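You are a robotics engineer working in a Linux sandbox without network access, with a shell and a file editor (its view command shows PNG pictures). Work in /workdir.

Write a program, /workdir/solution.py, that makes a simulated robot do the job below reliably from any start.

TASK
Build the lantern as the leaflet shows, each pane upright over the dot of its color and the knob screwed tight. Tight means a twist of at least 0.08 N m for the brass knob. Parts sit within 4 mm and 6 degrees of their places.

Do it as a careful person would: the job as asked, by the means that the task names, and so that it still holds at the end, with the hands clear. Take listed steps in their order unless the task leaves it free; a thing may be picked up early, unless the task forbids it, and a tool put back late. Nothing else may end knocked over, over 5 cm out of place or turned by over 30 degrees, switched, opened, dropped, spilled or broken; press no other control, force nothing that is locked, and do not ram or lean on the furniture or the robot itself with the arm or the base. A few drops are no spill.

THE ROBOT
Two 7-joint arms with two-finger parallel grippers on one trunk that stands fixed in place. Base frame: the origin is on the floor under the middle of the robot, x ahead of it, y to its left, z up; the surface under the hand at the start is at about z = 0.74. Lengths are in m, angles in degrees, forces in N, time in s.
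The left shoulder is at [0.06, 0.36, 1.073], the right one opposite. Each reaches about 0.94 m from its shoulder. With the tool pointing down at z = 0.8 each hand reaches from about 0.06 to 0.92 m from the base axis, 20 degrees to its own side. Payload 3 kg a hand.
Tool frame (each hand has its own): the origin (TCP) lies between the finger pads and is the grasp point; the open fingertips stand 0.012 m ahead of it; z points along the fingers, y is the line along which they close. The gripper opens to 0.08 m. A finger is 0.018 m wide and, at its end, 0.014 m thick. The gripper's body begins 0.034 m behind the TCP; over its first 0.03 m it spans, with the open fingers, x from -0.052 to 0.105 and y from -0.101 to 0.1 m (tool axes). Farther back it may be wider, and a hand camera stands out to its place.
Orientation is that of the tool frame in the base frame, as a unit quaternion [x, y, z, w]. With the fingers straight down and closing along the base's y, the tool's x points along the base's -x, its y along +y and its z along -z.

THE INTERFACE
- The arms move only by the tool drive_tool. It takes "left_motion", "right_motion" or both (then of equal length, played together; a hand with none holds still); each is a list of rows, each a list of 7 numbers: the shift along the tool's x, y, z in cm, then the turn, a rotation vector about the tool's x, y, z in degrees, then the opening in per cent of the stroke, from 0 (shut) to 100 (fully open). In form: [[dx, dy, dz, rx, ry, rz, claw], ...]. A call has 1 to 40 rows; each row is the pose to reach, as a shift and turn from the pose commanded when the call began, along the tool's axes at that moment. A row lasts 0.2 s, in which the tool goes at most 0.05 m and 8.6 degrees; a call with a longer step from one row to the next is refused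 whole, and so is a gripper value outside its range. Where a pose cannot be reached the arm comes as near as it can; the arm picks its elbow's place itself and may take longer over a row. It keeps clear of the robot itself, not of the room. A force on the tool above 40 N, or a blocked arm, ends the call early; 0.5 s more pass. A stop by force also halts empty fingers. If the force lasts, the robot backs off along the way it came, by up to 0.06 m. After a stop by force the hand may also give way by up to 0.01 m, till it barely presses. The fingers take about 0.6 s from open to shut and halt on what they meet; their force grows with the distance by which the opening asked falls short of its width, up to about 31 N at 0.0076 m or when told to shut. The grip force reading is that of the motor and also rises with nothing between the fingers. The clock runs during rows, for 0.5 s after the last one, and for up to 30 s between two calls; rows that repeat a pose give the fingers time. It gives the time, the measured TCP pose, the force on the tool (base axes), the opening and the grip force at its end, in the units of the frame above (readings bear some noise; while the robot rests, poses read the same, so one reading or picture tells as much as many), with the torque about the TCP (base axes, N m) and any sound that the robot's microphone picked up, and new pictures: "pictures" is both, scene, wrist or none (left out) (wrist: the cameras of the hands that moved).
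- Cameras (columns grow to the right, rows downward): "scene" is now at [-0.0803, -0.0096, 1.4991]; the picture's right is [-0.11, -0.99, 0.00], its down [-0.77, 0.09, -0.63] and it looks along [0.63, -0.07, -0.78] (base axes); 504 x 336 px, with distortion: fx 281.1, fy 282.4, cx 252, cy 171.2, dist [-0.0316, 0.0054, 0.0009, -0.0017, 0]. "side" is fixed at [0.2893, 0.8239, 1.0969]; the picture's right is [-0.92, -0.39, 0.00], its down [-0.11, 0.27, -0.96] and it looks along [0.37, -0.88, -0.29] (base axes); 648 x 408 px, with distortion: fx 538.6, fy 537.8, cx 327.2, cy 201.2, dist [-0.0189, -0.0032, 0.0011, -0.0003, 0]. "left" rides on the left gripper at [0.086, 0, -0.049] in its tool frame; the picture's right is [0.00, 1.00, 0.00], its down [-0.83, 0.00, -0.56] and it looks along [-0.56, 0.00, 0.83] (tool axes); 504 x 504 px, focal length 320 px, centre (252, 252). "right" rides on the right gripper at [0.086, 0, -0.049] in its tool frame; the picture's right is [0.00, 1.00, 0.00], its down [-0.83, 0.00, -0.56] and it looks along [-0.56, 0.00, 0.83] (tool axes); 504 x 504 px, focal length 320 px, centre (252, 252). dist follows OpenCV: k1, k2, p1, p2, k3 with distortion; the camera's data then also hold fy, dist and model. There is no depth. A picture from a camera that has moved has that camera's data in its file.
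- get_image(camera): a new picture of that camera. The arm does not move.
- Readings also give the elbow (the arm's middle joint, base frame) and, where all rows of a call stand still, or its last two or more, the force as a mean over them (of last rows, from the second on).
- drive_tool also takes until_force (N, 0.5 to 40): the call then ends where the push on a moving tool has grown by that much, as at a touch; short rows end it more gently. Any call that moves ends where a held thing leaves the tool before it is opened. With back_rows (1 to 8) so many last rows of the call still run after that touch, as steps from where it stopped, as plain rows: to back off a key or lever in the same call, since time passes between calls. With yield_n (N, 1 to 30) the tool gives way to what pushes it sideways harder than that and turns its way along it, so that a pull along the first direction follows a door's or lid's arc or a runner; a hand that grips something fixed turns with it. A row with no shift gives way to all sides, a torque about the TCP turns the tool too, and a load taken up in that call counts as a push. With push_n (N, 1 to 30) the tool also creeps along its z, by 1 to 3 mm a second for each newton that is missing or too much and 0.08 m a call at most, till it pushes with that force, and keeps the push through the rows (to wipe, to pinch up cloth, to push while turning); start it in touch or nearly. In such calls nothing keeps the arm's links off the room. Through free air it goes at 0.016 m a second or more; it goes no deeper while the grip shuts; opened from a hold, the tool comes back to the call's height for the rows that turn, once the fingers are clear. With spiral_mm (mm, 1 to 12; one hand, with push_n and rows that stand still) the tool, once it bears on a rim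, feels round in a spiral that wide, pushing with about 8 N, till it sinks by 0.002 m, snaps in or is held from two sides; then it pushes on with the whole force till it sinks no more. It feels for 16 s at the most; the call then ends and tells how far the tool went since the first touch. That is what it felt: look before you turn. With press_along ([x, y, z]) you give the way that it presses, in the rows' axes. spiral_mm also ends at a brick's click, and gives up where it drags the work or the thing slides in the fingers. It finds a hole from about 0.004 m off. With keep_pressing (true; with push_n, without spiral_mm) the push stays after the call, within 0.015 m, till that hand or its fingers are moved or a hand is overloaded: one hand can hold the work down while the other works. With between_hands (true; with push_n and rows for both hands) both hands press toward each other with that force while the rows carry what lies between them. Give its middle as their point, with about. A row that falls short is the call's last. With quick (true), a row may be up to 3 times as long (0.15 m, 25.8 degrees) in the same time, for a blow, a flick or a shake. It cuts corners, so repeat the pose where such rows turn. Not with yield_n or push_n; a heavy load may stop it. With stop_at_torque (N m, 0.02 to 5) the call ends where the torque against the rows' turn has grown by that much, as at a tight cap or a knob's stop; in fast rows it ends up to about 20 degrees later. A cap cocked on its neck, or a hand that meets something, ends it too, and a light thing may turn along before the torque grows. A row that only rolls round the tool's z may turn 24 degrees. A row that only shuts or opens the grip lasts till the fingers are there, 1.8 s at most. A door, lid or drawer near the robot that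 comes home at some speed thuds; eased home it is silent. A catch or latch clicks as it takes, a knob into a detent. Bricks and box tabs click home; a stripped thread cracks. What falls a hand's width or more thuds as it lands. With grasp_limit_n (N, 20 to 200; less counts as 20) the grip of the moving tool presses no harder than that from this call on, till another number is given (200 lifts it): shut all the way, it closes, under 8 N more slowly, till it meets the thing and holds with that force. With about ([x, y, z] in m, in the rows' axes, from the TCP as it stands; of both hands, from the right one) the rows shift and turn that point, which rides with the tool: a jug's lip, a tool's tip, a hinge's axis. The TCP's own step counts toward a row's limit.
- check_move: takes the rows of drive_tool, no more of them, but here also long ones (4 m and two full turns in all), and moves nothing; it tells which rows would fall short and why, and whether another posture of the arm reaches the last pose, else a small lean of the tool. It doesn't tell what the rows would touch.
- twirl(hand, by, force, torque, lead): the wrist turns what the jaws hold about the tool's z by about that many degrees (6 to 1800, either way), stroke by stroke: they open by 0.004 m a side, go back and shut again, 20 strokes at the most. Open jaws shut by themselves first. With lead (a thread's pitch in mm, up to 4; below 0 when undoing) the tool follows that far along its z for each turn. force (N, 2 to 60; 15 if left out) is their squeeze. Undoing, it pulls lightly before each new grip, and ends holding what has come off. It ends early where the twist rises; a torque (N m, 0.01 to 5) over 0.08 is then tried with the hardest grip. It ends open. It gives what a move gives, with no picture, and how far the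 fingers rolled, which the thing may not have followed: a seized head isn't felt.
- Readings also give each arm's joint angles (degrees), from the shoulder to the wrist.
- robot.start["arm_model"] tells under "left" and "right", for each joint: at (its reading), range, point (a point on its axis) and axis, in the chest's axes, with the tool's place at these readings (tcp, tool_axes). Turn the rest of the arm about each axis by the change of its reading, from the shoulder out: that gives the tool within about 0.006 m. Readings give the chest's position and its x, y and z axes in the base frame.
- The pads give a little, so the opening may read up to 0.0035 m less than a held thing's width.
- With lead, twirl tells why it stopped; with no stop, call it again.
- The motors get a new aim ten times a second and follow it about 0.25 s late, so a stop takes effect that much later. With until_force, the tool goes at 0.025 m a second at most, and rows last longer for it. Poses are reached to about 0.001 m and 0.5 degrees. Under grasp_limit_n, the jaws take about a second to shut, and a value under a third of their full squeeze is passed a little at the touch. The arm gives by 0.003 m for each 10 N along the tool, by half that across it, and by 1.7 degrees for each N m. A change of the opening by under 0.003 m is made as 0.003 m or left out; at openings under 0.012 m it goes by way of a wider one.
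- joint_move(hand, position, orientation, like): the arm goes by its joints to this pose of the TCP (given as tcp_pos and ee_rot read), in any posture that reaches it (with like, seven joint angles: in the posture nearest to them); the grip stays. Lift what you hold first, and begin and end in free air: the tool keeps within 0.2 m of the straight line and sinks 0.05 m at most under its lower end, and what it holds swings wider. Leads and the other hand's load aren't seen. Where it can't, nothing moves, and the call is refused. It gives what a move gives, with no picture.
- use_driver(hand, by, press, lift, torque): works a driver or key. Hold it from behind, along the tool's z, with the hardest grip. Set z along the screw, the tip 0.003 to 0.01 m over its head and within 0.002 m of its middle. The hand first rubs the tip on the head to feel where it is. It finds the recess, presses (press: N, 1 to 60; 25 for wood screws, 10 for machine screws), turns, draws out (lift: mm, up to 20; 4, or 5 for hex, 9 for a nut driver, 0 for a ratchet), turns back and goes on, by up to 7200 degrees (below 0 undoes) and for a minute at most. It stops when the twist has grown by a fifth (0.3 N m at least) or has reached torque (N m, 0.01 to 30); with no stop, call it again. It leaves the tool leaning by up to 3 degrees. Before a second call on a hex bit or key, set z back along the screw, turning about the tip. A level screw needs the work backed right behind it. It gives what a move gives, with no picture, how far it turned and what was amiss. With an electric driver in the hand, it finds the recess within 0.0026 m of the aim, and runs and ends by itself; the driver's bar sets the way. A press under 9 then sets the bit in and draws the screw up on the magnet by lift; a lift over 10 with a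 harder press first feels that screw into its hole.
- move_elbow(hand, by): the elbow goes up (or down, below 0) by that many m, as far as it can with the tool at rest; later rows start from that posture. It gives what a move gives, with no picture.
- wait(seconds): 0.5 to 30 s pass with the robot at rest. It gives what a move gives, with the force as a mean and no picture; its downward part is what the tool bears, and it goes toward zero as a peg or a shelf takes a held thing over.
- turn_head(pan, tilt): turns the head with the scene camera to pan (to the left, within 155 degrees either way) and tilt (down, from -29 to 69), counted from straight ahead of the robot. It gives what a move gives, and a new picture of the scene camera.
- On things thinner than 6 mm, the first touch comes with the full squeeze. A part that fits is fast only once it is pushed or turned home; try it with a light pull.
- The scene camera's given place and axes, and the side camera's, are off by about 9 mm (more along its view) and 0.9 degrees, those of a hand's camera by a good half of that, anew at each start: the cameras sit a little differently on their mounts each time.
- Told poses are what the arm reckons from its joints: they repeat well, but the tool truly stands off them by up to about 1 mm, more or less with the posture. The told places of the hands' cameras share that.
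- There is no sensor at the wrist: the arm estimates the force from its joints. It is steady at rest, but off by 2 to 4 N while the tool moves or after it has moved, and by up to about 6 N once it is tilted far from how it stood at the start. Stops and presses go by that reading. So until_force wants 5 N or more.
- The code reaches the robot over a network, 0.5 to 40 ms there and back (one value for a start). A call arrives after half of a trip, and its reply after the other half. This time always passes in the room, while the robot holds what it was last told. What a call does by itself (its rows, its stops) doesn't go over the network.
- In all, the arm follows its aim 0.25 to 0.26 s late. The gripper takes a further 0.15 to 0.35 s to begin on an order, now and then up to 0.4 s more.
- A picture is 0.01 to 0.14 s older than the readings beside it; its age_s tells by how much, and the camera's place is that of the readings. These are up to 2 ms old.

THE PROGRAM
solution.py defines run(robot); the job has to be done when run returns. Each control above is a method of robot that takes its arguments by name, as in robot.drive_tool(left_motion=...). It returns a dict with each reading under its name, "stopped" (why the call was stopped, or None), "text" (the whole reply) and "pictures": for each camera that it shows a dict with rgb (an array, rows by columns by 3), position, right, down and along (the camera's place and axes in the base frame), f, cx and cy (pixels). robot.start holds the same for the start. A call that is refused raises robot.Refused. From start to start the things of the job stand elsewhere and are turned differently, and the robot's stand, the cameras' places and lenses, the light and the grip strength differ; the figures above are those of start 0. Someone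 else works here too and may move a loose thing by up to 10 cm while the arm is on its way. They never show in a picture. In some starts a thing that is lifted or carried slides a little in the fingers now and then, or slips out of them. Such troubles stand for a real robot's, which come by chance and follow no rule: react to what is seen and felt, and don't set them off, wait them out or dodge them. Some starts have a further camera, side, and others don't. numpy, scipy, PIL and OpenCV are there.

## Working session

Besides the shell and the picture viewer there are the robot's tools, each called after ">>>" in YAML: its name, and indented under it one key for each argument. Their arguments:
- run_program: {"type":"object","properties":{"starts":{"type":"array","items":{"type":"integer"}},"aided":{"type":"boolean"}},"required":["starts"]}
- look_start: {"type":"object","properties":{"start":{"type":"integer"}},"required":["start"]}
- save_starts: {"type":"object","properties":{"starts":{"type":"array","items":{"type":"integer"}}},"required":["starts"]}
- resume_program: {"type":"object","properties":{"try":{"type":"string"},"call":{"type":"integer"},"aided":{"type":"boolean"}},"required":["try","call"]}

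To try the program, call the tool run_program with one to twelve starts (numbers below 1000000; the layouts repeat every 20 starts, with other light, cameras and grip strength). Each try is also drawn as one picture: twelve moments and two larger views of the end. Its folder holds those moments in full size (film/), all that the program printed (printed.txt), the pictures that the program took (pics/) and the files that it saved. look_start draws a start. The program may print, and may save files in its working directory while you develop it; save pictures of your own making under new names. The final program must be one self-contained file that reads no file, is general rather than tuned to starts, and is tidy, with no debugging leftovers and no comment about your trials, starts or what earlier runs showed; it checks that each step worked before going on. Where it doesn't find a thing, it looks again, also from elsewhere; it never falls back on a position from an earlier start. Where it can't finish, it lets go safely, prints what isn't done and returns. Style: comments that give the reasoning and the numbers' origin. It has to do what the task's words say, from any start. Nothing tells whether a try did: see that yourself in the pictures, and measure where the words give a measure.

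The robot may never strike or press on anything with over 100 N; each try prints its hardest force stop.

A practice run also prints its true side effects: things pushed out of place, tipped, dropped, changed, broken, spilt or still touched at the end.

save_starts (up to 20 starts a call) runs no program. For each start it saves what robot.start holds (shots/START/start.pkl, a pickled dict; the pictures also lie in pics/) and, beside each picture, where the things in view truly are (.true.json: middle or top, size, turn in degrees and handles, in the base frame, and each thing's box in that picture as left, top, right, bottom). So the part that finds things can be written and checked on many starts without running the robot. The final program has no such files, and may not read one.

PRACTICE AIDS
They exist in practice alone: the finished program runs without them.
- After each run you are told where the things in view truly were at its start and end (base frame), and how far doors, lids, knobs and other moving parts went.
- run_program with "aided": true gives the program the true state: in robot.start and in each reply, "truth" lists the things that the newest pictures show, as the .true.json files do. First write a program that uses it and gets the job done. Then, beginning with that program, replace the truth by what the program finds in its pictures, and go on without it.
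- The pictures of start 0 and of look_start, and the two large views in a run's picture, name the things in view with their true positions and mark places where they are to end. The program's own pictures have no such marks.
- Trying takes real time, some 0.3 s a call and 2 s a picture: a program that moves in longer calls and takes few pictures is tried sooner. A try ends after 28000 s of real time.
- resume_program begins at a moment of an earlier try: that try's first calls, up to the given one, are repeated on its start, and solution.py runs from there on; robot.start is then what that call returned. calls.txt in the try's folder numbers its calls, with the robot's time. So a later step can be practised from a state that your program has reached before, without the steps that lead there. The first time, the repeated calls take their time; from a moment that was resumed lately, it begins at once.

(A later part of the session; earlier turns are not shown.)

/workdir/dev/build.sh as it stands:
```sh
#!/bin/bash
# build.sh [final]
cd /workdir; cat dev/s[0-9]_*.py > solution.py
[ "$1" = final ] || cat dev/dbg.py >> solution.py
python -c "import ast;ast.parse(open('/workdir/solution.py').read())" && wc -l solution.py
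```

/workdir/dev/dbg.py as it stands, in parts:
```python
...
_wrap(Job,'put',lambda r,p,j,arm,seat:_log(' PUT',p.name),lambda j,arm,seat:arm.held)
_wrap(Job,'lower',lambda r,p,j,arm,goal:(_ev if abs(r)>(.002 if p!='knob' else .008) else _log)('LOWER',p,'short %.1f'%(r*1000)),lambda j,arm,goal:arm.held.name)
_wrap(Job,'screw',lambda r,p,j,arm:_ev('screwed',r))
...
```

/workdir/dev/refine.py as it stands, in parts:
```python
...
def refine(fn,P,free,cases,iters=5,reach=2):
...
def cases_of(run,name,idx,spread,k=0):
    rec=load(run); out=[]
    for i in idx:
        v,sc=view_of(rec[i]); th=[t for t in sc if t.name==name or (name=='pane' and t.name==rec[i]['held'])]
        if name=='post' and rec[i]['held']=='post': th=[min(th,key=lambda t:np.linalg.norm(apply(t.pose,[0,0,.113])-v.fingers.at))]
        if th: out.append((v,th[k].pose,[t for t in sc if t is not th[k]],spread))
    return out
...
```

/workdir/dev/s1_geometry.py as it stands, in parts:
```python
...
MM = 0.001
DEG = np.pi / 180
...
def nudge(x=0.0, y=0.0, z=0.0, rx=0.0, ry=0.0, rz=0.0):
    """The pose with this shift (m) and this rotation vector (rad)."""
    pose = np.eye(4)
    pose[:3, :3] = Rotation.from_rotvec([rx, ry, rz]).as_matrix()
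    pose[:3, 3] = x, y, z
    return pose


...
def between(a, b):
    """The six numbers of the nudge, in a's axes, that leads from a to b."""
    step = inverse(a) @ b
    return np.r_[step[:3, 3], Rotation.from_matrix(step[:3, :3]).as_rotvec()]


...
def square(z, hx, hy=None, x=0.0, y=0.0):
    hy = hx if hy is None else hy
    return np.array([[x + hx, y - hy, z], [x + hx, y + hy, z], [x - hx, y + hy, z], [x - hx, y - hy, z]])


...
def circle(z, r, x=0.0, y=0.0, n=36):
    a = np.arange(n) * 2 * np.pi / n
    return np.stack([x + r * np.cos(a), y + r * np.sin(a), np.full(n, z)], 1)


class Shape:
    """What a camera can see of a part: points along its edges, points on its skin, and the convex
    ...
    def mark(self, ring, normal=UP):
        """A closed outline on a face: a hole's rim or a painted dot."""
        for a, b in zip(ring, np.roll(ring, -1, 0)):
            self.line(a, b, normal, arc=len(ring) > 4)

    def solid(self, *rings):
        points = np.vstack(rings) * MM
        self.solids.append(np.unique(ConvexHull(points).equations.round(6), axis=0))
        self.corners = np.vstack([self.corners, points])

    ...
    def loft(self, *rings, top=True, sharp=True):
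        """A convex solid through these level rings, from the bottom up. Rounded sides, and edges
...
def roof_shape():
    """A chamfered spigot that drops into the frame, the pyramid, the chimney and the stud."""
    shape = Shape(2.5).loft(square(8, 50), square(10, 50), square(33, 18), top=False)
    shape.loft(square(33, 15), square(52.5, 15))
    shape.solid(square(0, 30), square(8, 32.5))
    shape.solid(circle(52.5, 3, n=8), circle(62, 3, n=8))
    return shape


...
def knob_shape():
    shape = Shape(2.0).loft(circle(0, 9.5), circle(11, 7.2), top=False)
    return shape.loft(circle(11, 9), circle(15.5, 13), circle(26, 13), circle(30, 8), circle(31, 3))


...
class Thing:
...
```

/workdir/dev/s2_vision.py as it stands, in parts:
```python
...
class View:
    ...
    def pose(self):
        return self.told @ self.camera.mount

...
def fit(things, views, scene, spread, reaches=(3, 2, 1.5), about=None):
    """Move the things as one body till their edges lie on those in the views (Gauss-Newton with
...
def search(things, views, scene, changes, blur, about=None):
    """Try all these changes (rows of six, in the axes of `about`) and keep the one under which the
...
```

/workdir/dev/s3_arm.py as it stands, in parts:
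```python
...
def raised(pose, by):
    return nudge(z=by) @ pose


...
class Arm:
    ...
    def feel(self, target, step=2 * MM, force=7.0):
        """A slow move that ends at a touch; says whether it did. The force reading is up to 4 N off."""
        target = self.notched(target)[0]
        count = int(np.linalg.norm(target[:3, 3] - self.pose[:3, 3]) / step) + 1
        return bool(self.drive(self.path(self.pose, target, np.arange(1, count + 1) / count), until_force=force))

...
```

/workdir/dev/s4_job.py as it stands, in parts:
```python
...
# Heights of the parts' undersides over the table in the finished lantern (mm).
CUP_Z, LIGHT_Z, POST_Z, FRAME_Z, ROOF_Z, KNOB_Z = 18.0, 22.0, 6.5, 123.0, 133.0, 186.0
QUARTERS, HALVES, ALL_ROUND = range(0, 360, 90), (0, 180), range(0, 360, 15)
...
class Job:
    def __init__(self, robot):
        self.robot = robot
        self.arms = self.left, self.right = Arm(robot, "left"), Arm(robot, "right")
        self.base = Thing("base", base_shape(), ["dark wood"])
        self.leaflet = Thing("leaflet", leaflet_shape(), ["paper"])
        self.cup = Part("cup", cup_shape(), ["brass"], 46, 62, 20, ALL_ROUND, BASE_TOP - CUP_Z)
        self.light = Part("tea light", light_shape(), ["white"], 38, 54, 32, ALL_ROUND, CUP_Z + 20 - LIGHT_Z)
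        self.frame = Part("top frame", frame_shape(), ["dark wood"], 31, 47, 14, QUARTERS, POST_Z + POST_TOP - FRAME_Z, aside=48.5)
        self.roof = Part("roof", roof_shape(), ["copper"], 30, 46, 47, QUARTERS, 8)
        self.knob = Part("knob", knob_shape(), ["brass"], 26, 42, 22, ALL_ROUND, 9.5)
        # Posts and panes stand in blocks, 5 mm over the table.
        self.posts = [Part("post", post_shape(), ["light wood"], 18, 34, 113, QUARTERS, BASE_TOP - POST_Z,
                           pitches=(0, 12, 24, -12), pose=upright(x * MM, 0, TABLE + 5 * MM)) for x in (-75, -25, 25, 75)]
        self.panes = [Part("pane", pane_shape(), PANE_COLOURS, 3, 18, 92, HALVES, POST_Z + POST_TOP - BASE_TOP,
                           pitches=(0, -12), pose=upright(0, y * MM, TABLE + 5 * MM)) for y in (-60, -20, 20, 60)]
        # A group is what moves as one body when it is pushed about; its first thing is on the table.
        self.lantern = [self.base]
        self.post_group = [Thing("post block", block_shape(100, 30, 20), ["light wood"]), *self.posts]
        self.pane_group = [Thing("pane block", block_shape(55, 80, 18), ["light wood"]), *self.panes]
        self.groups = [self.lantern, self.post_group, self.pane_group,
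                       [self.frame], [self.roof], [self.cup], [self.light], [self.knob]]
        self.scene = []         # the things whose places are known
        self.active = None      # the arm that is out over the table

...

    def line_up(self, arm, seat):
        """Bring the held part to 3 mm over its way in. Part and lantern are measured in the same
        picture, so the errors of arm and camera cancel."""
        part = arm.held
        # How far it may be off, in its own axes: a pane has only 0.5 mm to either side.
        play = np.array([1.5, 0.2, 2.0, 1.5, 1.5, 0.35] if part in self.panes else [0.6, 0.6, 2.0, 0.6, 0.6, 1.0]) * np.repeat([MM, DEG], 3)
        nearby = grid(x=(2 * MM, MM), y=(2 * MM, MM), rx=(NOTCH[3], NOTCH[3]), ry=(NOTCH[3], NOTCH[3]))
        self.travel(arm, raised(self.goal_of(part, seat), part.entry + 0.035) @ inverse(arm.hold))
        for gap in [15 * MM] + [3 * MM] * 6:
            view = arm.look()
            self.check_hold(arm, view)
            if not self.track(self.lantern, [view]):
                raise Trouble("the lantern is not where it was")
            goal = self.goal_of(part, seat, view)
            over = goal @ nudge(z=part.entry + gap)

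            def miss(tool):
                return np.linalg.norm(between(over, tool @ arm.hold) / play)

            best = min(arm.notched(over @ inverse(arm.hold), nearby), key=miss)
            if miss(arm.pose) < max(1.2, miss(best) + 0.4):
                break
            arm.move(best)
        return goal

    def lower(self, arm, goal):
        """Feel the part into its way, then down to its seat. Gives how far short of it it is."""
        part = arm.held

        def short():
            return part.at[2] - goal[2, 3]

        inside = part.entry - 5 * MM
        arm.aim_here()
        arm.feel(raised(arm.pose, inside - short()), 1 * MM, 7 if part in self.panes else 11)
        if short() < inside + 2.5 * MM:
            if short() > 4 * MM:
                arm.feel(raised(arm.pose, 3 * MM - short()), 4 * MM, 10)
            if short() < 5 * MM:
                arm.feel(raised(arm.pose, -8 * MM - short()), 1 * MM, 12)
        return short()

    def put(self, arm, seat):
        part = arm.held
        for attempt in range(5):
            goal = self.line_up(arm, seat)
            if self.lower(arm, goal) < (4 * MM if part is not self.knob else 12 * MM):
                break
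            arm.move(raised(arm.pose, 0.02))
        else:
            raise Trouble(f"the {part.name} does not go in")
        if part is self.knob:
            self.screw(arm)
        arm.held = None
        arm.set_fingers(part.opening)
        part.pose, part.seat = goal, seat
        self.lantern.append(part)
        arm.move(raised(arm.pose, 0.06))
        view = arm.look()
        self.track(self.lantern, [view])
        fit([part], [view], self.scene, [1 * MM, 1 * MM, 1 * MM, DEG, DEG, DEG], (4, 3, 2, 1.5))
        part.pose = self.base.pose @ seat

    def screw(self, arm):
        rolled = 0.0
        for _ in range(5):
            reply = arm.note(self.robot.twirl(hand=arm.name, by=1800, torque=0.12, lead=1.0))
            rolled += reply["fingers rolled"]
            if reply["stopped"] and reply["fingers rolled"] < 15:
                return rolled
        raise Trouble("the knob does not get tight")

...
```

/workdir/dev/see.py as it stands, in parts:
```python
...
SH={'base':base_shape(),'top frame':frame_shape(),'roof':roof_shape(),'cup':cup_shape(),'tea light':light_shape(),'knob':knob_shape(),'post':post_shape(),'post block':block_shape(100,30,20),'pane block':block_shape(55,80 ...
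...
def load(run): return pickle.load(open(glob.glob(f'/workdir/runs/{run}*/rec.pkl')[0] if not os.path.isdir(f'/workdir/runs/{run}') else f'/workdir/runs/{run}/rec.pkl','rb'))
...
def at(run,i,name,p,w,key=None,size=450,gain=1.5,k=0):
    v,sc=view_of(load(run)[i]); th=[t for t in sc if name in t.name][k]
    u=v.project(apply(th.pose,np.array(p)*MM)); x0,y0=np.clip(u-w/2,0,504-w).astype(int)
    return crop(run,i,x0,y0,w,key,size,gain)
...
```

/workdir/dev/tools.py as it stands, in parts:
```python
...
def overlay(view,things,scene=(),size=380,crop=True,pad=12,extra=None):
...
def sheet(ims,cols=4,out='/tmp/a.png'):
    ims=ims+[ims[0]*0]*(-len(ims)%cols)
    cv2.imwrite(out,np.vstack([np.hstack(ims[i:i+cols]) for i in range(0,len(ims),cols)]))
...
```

View /tmp/a.png

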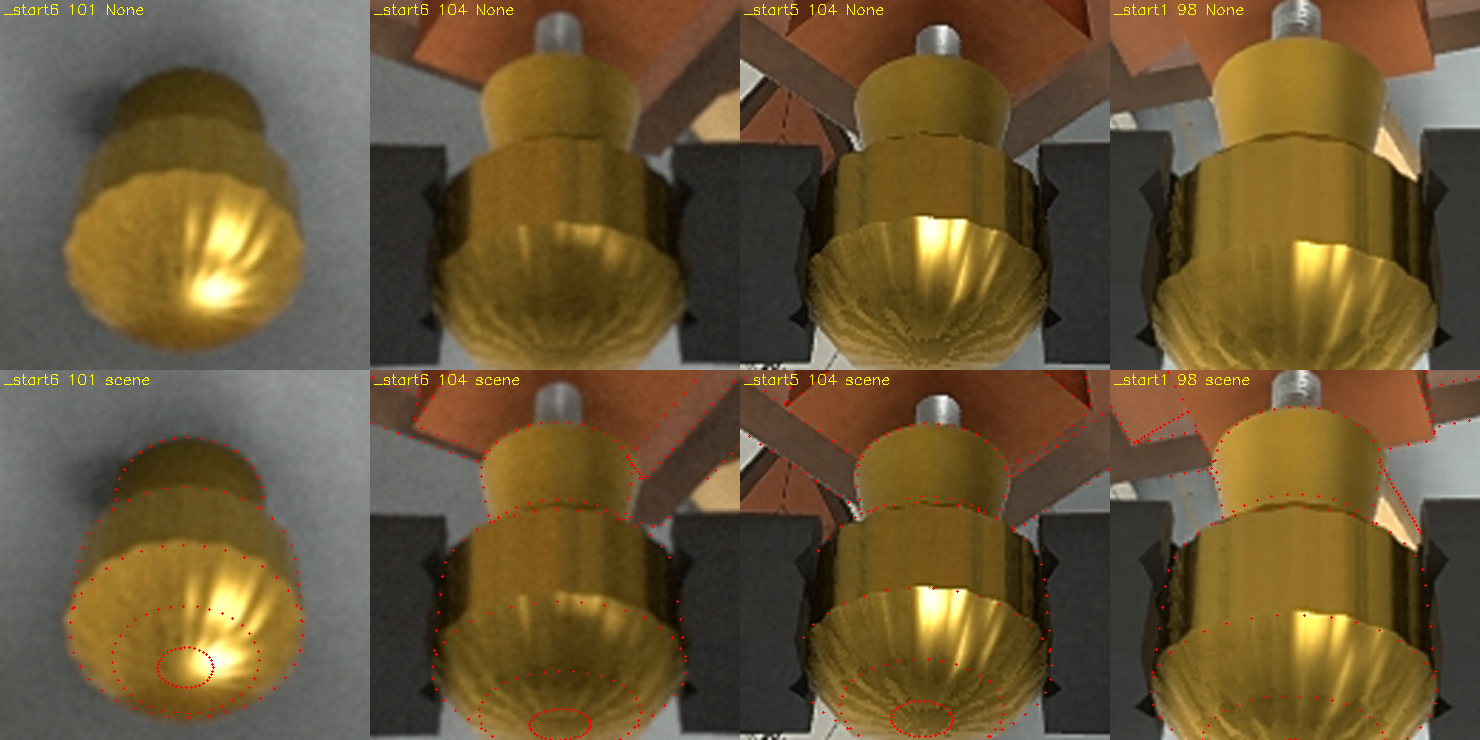

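```bash
cd /workdir; cat dev/refine.py; cat > /tmp/t.py <<'E'
__name__='x'; exec(open('/workdir/dev/see.py').read())
ims=[]
for run,i in (('026_start1',96),('026_start5',102),('026_start2',97),('026_start3',92)):
    ims.append(at(run,i,'roof',[0,0,55],60,None,size=370,gain=1.2))
def roof2():
    shape = Shape(2.5).loft(square(8, 50), square(10, 50), square(33, 18), top=False)
    shape.loft(square(33, 15), square(52.5, 15))
    shape.solid(square(0, 30), square(8, 32.5))
    return shape.loft(circle(52.5, 3, n=16), circle(62, 3, n=16),top=False)
SH['roof']=roof2()
for run,i in (('026_start1',96),('026_start5',102),('026_start2',97),('026_start3',92)):
    ims.append(at(run,i,'roof',[0,0,55],60,'scene',size=370,gain=1.2))
sheet(ims,4)
E
python /tmp/t.py
```

```text
"""refine(shape_fn, params, free, cases): cases = [(view, pose, scene, spread)]"""
__name__='x'; exec(open('/workdir/dev/see.py').read())
def visible(view,thing,scene):
    e=thing.shape.edges
    sight=unit(apply(inverse(thing.pose),view.pose[:3,3])-e[:,:3])
    a,b=(sight*e[:,6:9]).sum(1)>.03,(sight*e[:,9:12]).sum(1)>.03
    m=np.where(e[:,12]>0,a|b,a!=b); m[m]=view.sees(apply(thing.pose,e[m,:3]),{thing,*scene}); return m
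def refine(fn,P,free,cases,iters=5,reach=2):
    P=dict(P); poses=[c[1] for c in cases]
    for it in range(iters):
        sh=fn(**P); D=[]
        for k in free:
            for h in (1e-3,-1e-3):
                e=fn(**{**P,k:P[k]+h}).edges
                if e.shape==sh.edges.shape: D.append((e[:,:3]-sh.edges[:,:3])/h); break
            else: D.append(sh.edges[:,:3]*0)
        H=np.eye(len(free))/1.0**2; g=np.zeros(len(free)); res=[]; per=[]
        for ci,(v,_,sc,spread) in enumerate(cases):
            th=Thing('t',sh,(),poses[ci]); spread=np.array(spread)
            q=fit([th],[v],sc,spread,(3,2,1.5) if it==0 else (2,1.5)); poses[ci]=th.pose
            m=visible(v,th,sc); e=sh.edges[m]
            if q<.5: continue
            pts=apply(th.pose,e[:,:3]); uv,n=v.across(pts,e[:,3:6]@th.pose[:3,:3].T); off,st=v.nearest_edges(uv,n,reach)
            tc=inverse(v.pose)@th.pose; seen=apply(tc,e[:,:3])
            sl=np.c_[n,-(n*seen[:,:2]).sum(1)/seen[:,2]]*v.f/seen[:,2:]@tc[:3,:3]
            A=np.hstack([sl,np.cross(e[:,:3],sl)])*spread; B=np.stack([(sl*d[m]).sum(1) for d in D],1)
            w=e[:,13]*st/(1+(off/.6)**2)**2
            AA=np.linalg.inv(A.T*w@A+np.eye(6)); AB=A.T*w@B
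            Hi=B.T*w@B-AB.T@AA@AB; gi=B.T@(w*off)-AB.T@AA@(A.T@(w*off))
            H+=Hi; g+=gi; res.append(np.average(np.abs(off).clip(max=1),weights=e[:,13]*st))
        d=np.linalg.solve(H,g)
        for k,x in zip(free,d): P[k]+=x
    sd=np.sqrt(np.diag(np.linalg.inv(H)))
    print('n',len(res),'res %.3f'%np.mean(res),' '.join('%s=%.2f(%.2f)'%(k,P[k],s) for k,s in zip(free,sd)))
    return P,poses
def cases_of(run,name,idx,spread,k=0):
    rec=load(run); out=[]
    for i in idx:
        v,sc=view_of(rec[i]); th=[t for t in sc if t.name==name or (name=='pane' and t.name==rec[i]['held'])]
        if name=='post' and rec[i]['held']=='post': th=[min(th,key=lambda t:np.linalg.norm(apply(t.pose,[0,0,.113])-v.fingers.at))]
        if th: out.append((v,th[k].pose,[t for t in sc if t is not th[k]],spread))
    return out
FREE=[3*MM]*3+[.2*DEG,.2*DEG,3*DEG]
```

View /tmp/a.png

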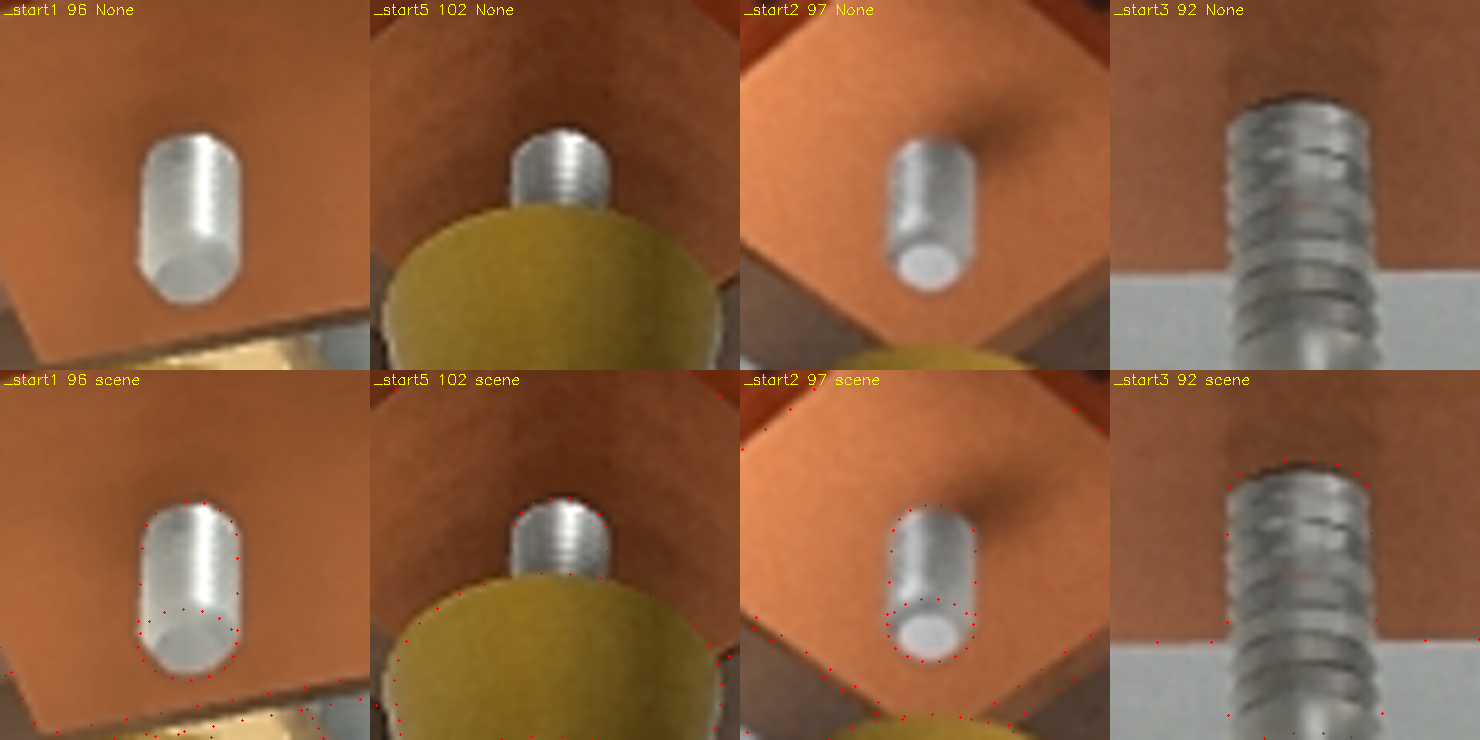

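```bash
cd /workdir; cat > /tmp/t.py <<'E'
exec(open('/workdir/dev/refine.py').read())
def knob(r0,r1,z1,r2,z3,r3,z4,r5,z5,z6):
    shape = Shape(2.0).loft(circle(0, r0), circle(z1, r1), top=False,sharp=False)
    shape.loft(circle(z1, r2), circle(z3, r3), circle(z4, r3), circle(z5, r5), circle(z6, 3),sharp=False)
    shape.mark(circle(z4,r3)); shape.edges=shape.edges[(shape.edges[:,12]>0)|(np.abs(shape.edges[:,2]-z4*MM)>1e-5)]
    return shape
P=dict(r0=9.5,r1=7.2,z1=11,r2=9,z3=15.5,r3=13,z4=26,r5=8,z5=30,z6=31)
cases=[]
for s in range(1,9):
    run='026_start%d'%s; rec=load(run); n=len(rec)
    h=[i for i in range(n) if rec[i]['held']=='knob']
    cases+=cases_of(run,'knob',[h[0]-2,h[0]-1],[2*MM,2*MM,.5*MM,0,0,0])+cases_of(run,'knob',[h[0],h[-1]],[1*MM,1*MM,.7*MM,.5*DEG,.5*DEG,0])
P,poses=refine(knob,P,list(P),cases,6)
sh=knob(**P); q=[]
for (v,_,sc,sp),p in zip(cases,poses):
    th=Thing('k',sh,(),p); q.append(fit([th],[v],sc,sp))
print(np.array(q).reshape(-1,4).T)
print(np.array([between(c[1],p)[:3]*1000 for c,p in zip(cases,poses)]).reshape(-1,4,3)[:,3].T)
ims=[overlay(cases[i][0],[Thing('k',sh,(),poses[i])],cases[i][2],370) for i in (0,1,3,7,20,21,23,19)]
sheet(ims,4)
E
python /tmp/t.py
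```

```text
n 31 res 0.390 r0=9.80(0.04) r1=6.62(0.19) z1=11.58(0.36) r2=9.53(0.40) z3=15.24(0.07) r3=13.18(0.02) z4=25.29(0.06) r5=8.59(0.23) z5=29.24(0.14) z6=31.00(1.00)
[[0.95 0.92 0.99 0.94 0.97 0.21 0.96 0.95]
 [0.81 0.91 0.79 0.91 0.96 0.95 0.93 0.88]
 [0.77 0.74 0.72 0.76 0.79 0.73 0.81 0.86]
 [0.83 0.73 0.7  0.71 0.81 0.74 0.84 0.85]]
[[ 0.1   0.08 -0.48  0.02 -0.31 -0.16  0.02 -0.13]
 [-0.07 -0.03 -0.23  0.14 -0.03 -0.   -0.06  0.14]
 [ 0.36  0.35  0.66  0.44  0.57  0.25  0.42  0.37]]
```

View /tmp/a.png

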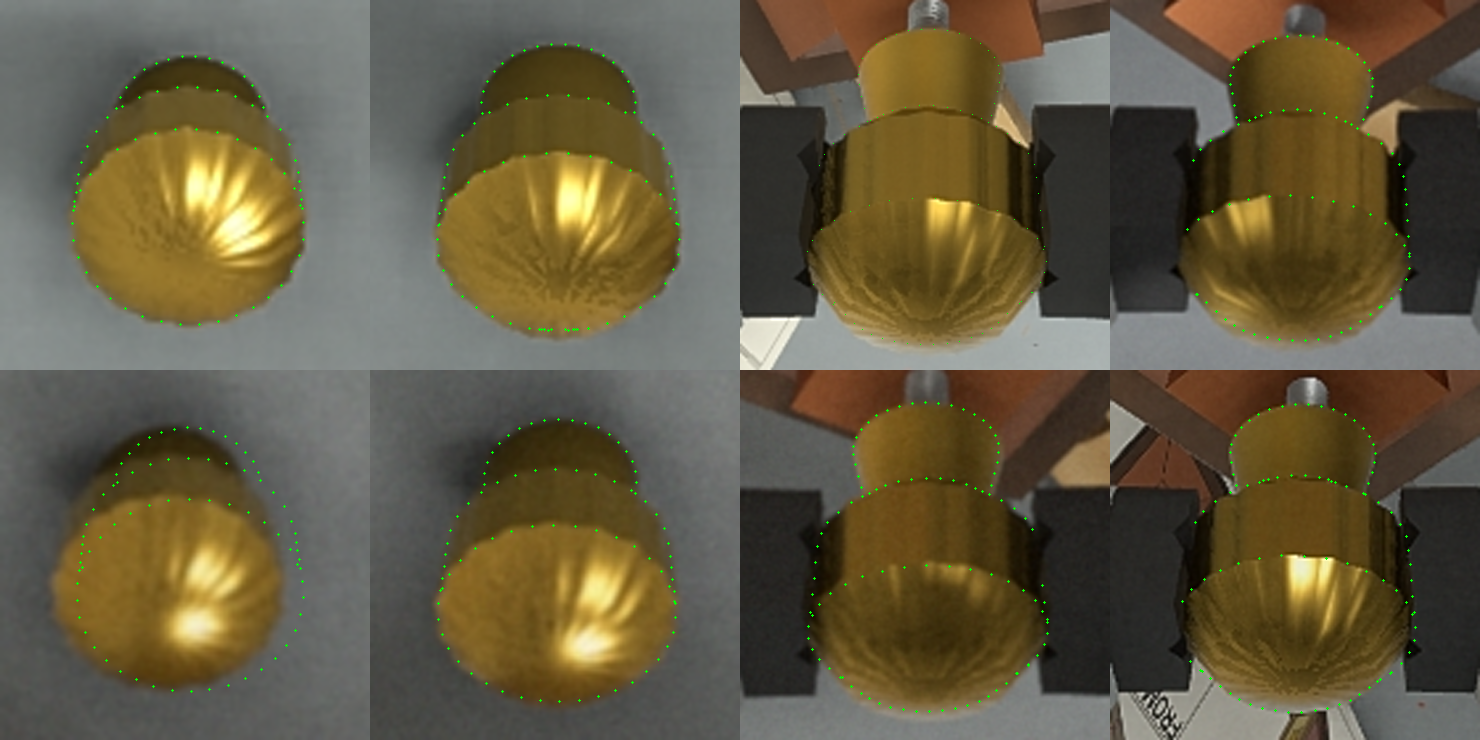

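```bash
cd /workdir; sed -i 's/def knob(r0,r1,z1,r2,z3,r3,z4,r5,z5,z6):/def knob(r0,r1,z1,r2,z3,r3,z4,r5,r6,r7):/; s/circle(z5, r5), circle(z6, 3),/circle(28, r5), circle(30, r6), circle(31.3, r7),/; s/^P=dict.*/P=dict(r0=9.8,r1=6.6,z1=11.6,r2=9.5,z3=15.2,r3=13.2,z4=25.3,r5=11,r6=8,r7=4.5)/' /tmp/t.py; python /tmp/t.py
```

```text
n 31 res 0.351 r0=9.88(0.04) r1=6.57(0.20) z1=12.08(0.31) r2=10.16(0.36) z3=15.11(0.07) r3=13.22(0.02) z4=25.08(0.06) r5=10.84(0.07) r6=7.53(0.12) r7=3.76(0.27)
[[0.94 0.95 0.99 0.93 0.97 0.28 0.96 0.96]
 [0.98 0.97 0.99 0.97 0.97 0.96 0.98 0.98]
 [0.82 0.79 0.86 0.79 0.81 0.73 0.83 0.83]
 [0.86 0.72 0.81 0.8  0.77 0.79 0.84 0.82]]
[[-0.29 -0.    0.1   0.32  0.12 -0.35  0.09  0.21]
 [-0.36  0.17  0.36 -0.31  0.13  0.84 -0.11  0.29]
 [ 0.7   0.52  0.01 -0.17  0.06 -0.33  0.35  0.1 ]]
```

```bash
cd /workdir; python - <<'E'
import glob,re,collections,numpy as np
d=collections.defaultdict(list); h=collections.defaultdict(list)
for f in sorted(glob.glob('runs/026*/log.txt')):
    for l in open(f):
        m=re.search(r'LOWER (.*) short (\S+)',l)
        if m: d[m[1].split()[-1]].append(float(m[2]))
        m=re.search(r'TAKE (.*) (left|right)',l)
        if m: name=m[1].split()[-1]; first=True
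        m=re.search(r'hold (\S+) \[(.*?)\]\[(.*?)\]',l)
        if m and first: h[name].append([float(m[1])]+[float(x) for x in (m[2]+' '+m[3]).split()]); first=False
np.set_printoptions(suppress=True,precision=2,linewidth=200)
for k,v in d.items(): print(k,sorted(v)); print('   first hold mean',np.mean(h[k],0),'sd',np.std(h[k],0),'min q',np.min(h[k],0)[0])
E
grep -h calibrate runs/026*/log.txt | cut -c12-; grep -h "track .* True" runs/026*/log.txt | awk '{for(i=1;i<=NF;i++) if($i=="colour") print $(i+1), $4}' | sort -n | head -12 | tr '\n' ';'
```

```text
cup [-0.2, -0.2, -0.2, -0.1, 0.1, 0.1, 0.3, 0.3, 4.7, 5.1]
   first hold mean [ 0.94  0.04 -0.5  -0.01  0.01 -0.01  0.  ] sd [0.03 0.21 0.34 0.3  0.12 0.13 0.  ] min q 0.9
light [0.1, 0.3, 0.4, 0.6, 0.9, 1.0, 1.0, 1.0]
   first hold mean [ 0.89  0.51 -0.06  0.04  0.05 -0.28  0.  ] sd [0.04 0.36 0.35 0.33 0.77 0.15 0.  ] min q 0.83
post [-0.2, -0.0, 0.0, 0.1, 0.2, 0.2, 0.2, 0.2, 0.2, 0.3, 0.3, 0.3, 0.3, 0.4, 0.4, 0.5, 0.5, 0.6, 0.6, 0.6, 0.6, 0.7, 0.7, 0.7, 0.7, 0.7, 0.8, 0.8, 0.9, 0.9, 1.1, 1.1]
   first hold mean [ 0.93  0.16 -0.15 -0.2  -0.    0.08  0.03] sd [0.04 0.31 0.54 0.26 0.16 0.16 0.34] min q 0.82
pane [-0.6, -0.5, -0.5, -0.5, -0.5, -0.4, -0.4, -0.4, -0.4, -0.4, -0.4, -0.3, -0.3, -0.3, -0.2, -0.2, -0.2, -0.2, -0.1, -0.1, -0.1, -0.1, -0.1, -0.1, -0.0, 0.0, 0.1, 0.2, 0.3, 0.4, 0.4, 1.0]
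   first hold mean [ 0.92 -0.1  -0.21 -0.14 -0.13  0.07 -0.08] sd [0.06 0.3  0.52 0.17 0.19 0.14 0.3 ] min q 0.75
frame [-1.0, -0.7, -0.7, -0.4, -0.2, -0.0, 0.2, 1.9]
   first hold mean [ 0.78 -0.23 -0.6   0.16  0.02 -0.04  0.15] sd [0.13 0.2  0.52 0.29 0.47 0.11 0.41] min q 0.47
roof [-0.4, 0.2, 0.2, 0.4, 0.5, 0.5, 0.9, 1.3]
   first hold mean [ 0.8   0.01  0.14 -0.1  -0.12  0.02  0.07] sd [0.04 0.21 0.37 0.44 0.11 0.25 0.16] min q 0.74
knob [4.4, 4.6, 4.7, 5.2, 5.5, 6.1, 9.9, 11.2]
   first hold mean [ 0.62 -0.01  0.   -0.11  0.08 -0.67  0.  ] sd [0.04 0.48 0.7  0.33 0.63 0.47 0.01] min q 0.58
alibrate 0.2 ['[0.13 0.02 0.04]', '[0.55 0.44 0.57]'] [2.0 -1.4 1.9][0.64 -0.32 0.04]
calibrate 0.3 ['[1.30 -0.20 0.68]', '[0.55 0.44 0.57]'] [-0.7 -0.0 -0.1][-0.02 0.42 0.17]
alibrate 0.5 ['[0.23 -0.05 -0.41]', '[0.70 0.18 -0.11]'] [-2.8 -1.0 11.3][0.26 0.54 0.17]
calibrate 0.3 ['[0.74 -0.65 0.28]', '[0.70 0.18 -0.11]'] [2.1 -3.3 -17.1][0.35 -0.00 -0.26]
alibrate 0.2 ['[-0.10 -0.10 0.02]', '[0.33 -0.89 -0.13]'] [-2.8 -8.0 -1.3][0.04 0.07 0.25]
calibrate 0.4 ['[-0.77 -0.93 0.78]', '[0.33 -0.89 -0.13]'] [1.7 -4.1 0.1][0.10 0.46 -0.30]
alibrate 0.3 ['[0.11 -0.07 0.02]', '[0.74 0.34 0.36]'] [0.0 3.9 -6.5][0.30 -0.42 -0.23]
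calibrate 0.1 ['[0.81 -0.71 -0.40]', '[0.74 0.34 0.36]'] [-2.0 4.1 -0.1][0.48 -0.05 0.19]
alibrate 0.5 ['[-0.00 -0.09 0.02]', '[0.63 -0.32 -0.69]'] [2.9 0.7 -8.9][0.40 0.22 -0.19]
calibrate 0.3 ['[-0.21 -0.89 -0.49]', '[0.63 -0.32 -0.69]'] [1.0 0.1 4.0][0.47 0.07 -0.52]
alibrate 0.4 ['[-0.03 -0.07 -0.18]', '[0.17 -0.92 -0.01]'] [1.1 -0.2 -7.9][-0.25 -0.13 0.28]
calibrate 0.4 ['[-0.87 -0.91 0.72]', '[0.17 -0.92 -0.01]'] [-0.5 -1.9 -15.0][-0.41 -0.13 0.34]
alibrate 0.3 ['[0.01 -0.10 0.04]', '[0.48 -0.56 0.49]'] [-1.2 4.8 6.6][0.53 0.27 -0.08]
calibrate 0.2 ['[-0.37 -0.90 -0.23]', '[0.48 -0.56 0.49]'] [0.9 0.7 -0.1][0.13 -0.14 0.12]
alibrate 0.4 ['[0.04 0.09 0.02]', '[-0.42 0.60 -0.01]'] [-0.5 -1.8 -2.2][-0.10 0.29 0.06]
calibrate 0.1 ['[0.34 0.93 0.57]', '[-0.42 0.60 -0.01]'] [1.3 0.1 2.7][0.11 0.13 0.19]
0.31 pane;0.32 base;0.32 pane;0.33 pane;0.34 pane;0.35 pane;0.35 pane;0.36 pane;0.36 pane;0.37 pane;0.42 pane;0.42 pane;
```

```bash
cd /workdir; python - <<'E'
p='dev/s1_geometry.py'; s=open(p).read()
s=s.replace('''    shape.solid(circle(52.5, 3, n=8), circle(62, 3, n=8))
    return shape
''','''    return shape.loft(circle(52.5, 2.9, n=16), circle(61, 2.9, n=16), circle(62, 2.1, n=16), top=False, sharp=False)
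''')
s=s.replace('''    shape = Shape(2.0).loft(circle(0, 9.5), circle(11, 7.2), top=False)
    return shape.loft(circle(11, 9), circle(15.5, 13), circle(26, 13), circle(30, 8), circle(31, 3))
''','''    """A neck, a fluted head and a smooth dome."""
    shape = Shape(2.0).loft(circle(0, 9.8), circle(12, 6.6), top=False, sharp=False)
    shape.loft(circle(12, 10.1), circle(15.1, 13.2), circle(25.1, 13.2), circle(28, 10.8), circle(30, 7.5), circle(31.3, 3.8), sharp=False)
    shape.edges[np.abs(shape.edges[:, 2] - 25.1 * MM) < 0.01 * MM, 12] = 1
    return shape
''')
open(p,'w').write(s)
p='dev/s4_job.py'; s=open(p).read()
s=s.replace('''["brass"], 46, 62, 20,''','''["brass"], 46, 62, 21,''').replace('''31, 47, 14, QUARTERS''','''31, 47, 16, QUARTERS''').replace('''30, 46, 47, QUARTERS, 8)''','''30, 46, 51, QUARTERS, 8)''')
s=s.replace('''26, 42, 22, ALL_ROUND, 9.5)''','''26, 42, 22, ALL_ROUND, 5)''')
s=s.replace("KNOB_Z = 18.0, 22.0, 6.5, 123.0, 133.0, 186.0","KNOB_Z = 18.0, 22.0, 6.5, 123.0, 133.0, 191.2")
s=s.replace('''    def line_up(self, arm, seat):''','''    def line_up(self, arm, seat, aside):''')
s=s.replace('''            over = goal @ nudge(z=part.entry + gap)
''','''            over = nudge(*arm.pose[:3, :2] @ aside) @ goal @ nudge(z=part.entry + gap)
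''')
s=s.replace('''        for attempt in range(5):
            goal = self.line_up(arm, seat)
            if self.lower(arm, goal) < (4 * MM if part is not self.knob else 12 * MM):
                break
''','''        # A picture tells least along its line of sight, the tool's x: that is where to try next.
        step = 0.4 * MM if part in self.panes else 0.9 * MM
        for aside in ((0, 0), (0, 0), (1, 0), (-1, 0), (0, 1), (0, -1), (2, 0), (-2, 0), (1, 1), (-1, -1), (1, -1), (-1, 1)):
            goal = self.line_up(arm, seat, np.multiply(aside, [0.9 * MM, step]))
            if self.lower(arm, goal) < 2.7 * MM:
                break
''')
s=s.replace('''            if short() > 4 * MM:
                arm.feel(raised(arm.pose, 3 * MM - short()), 4 * MM, 10)
            if short() < 5 * MM:
                arm.feel(raised(arm.pose, -8 * MM - short()), 1 * MM, 12)
''','''            if short() > 4 * MM:
                arm.feel(raised(arm.pose, 3 * MM - short()), 4 * MM, 10)
            if short() < 5 * MM:
                arm.feel(raised(arm.pose, -8 * MM - short()), 1 * MM, 10)
''')
s=s.replace('''            if reply["stopped"] and reply["fingers rolled"] < 15:''','''            if reply["stopped"] and "twist" not in reply["stopped"]:
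                break
            if reply["stopped"] and reply["fingers rolled"] < 15:''')
open(p,'w').write(s)
p='dev/dbg.py'; s=open(p).read()
s=s.replace("(.002 if p!='knob' else .008)",".002")
open(p,'w').write(s)
E
dev/build.sh
```

```text
1233 solution.py
```

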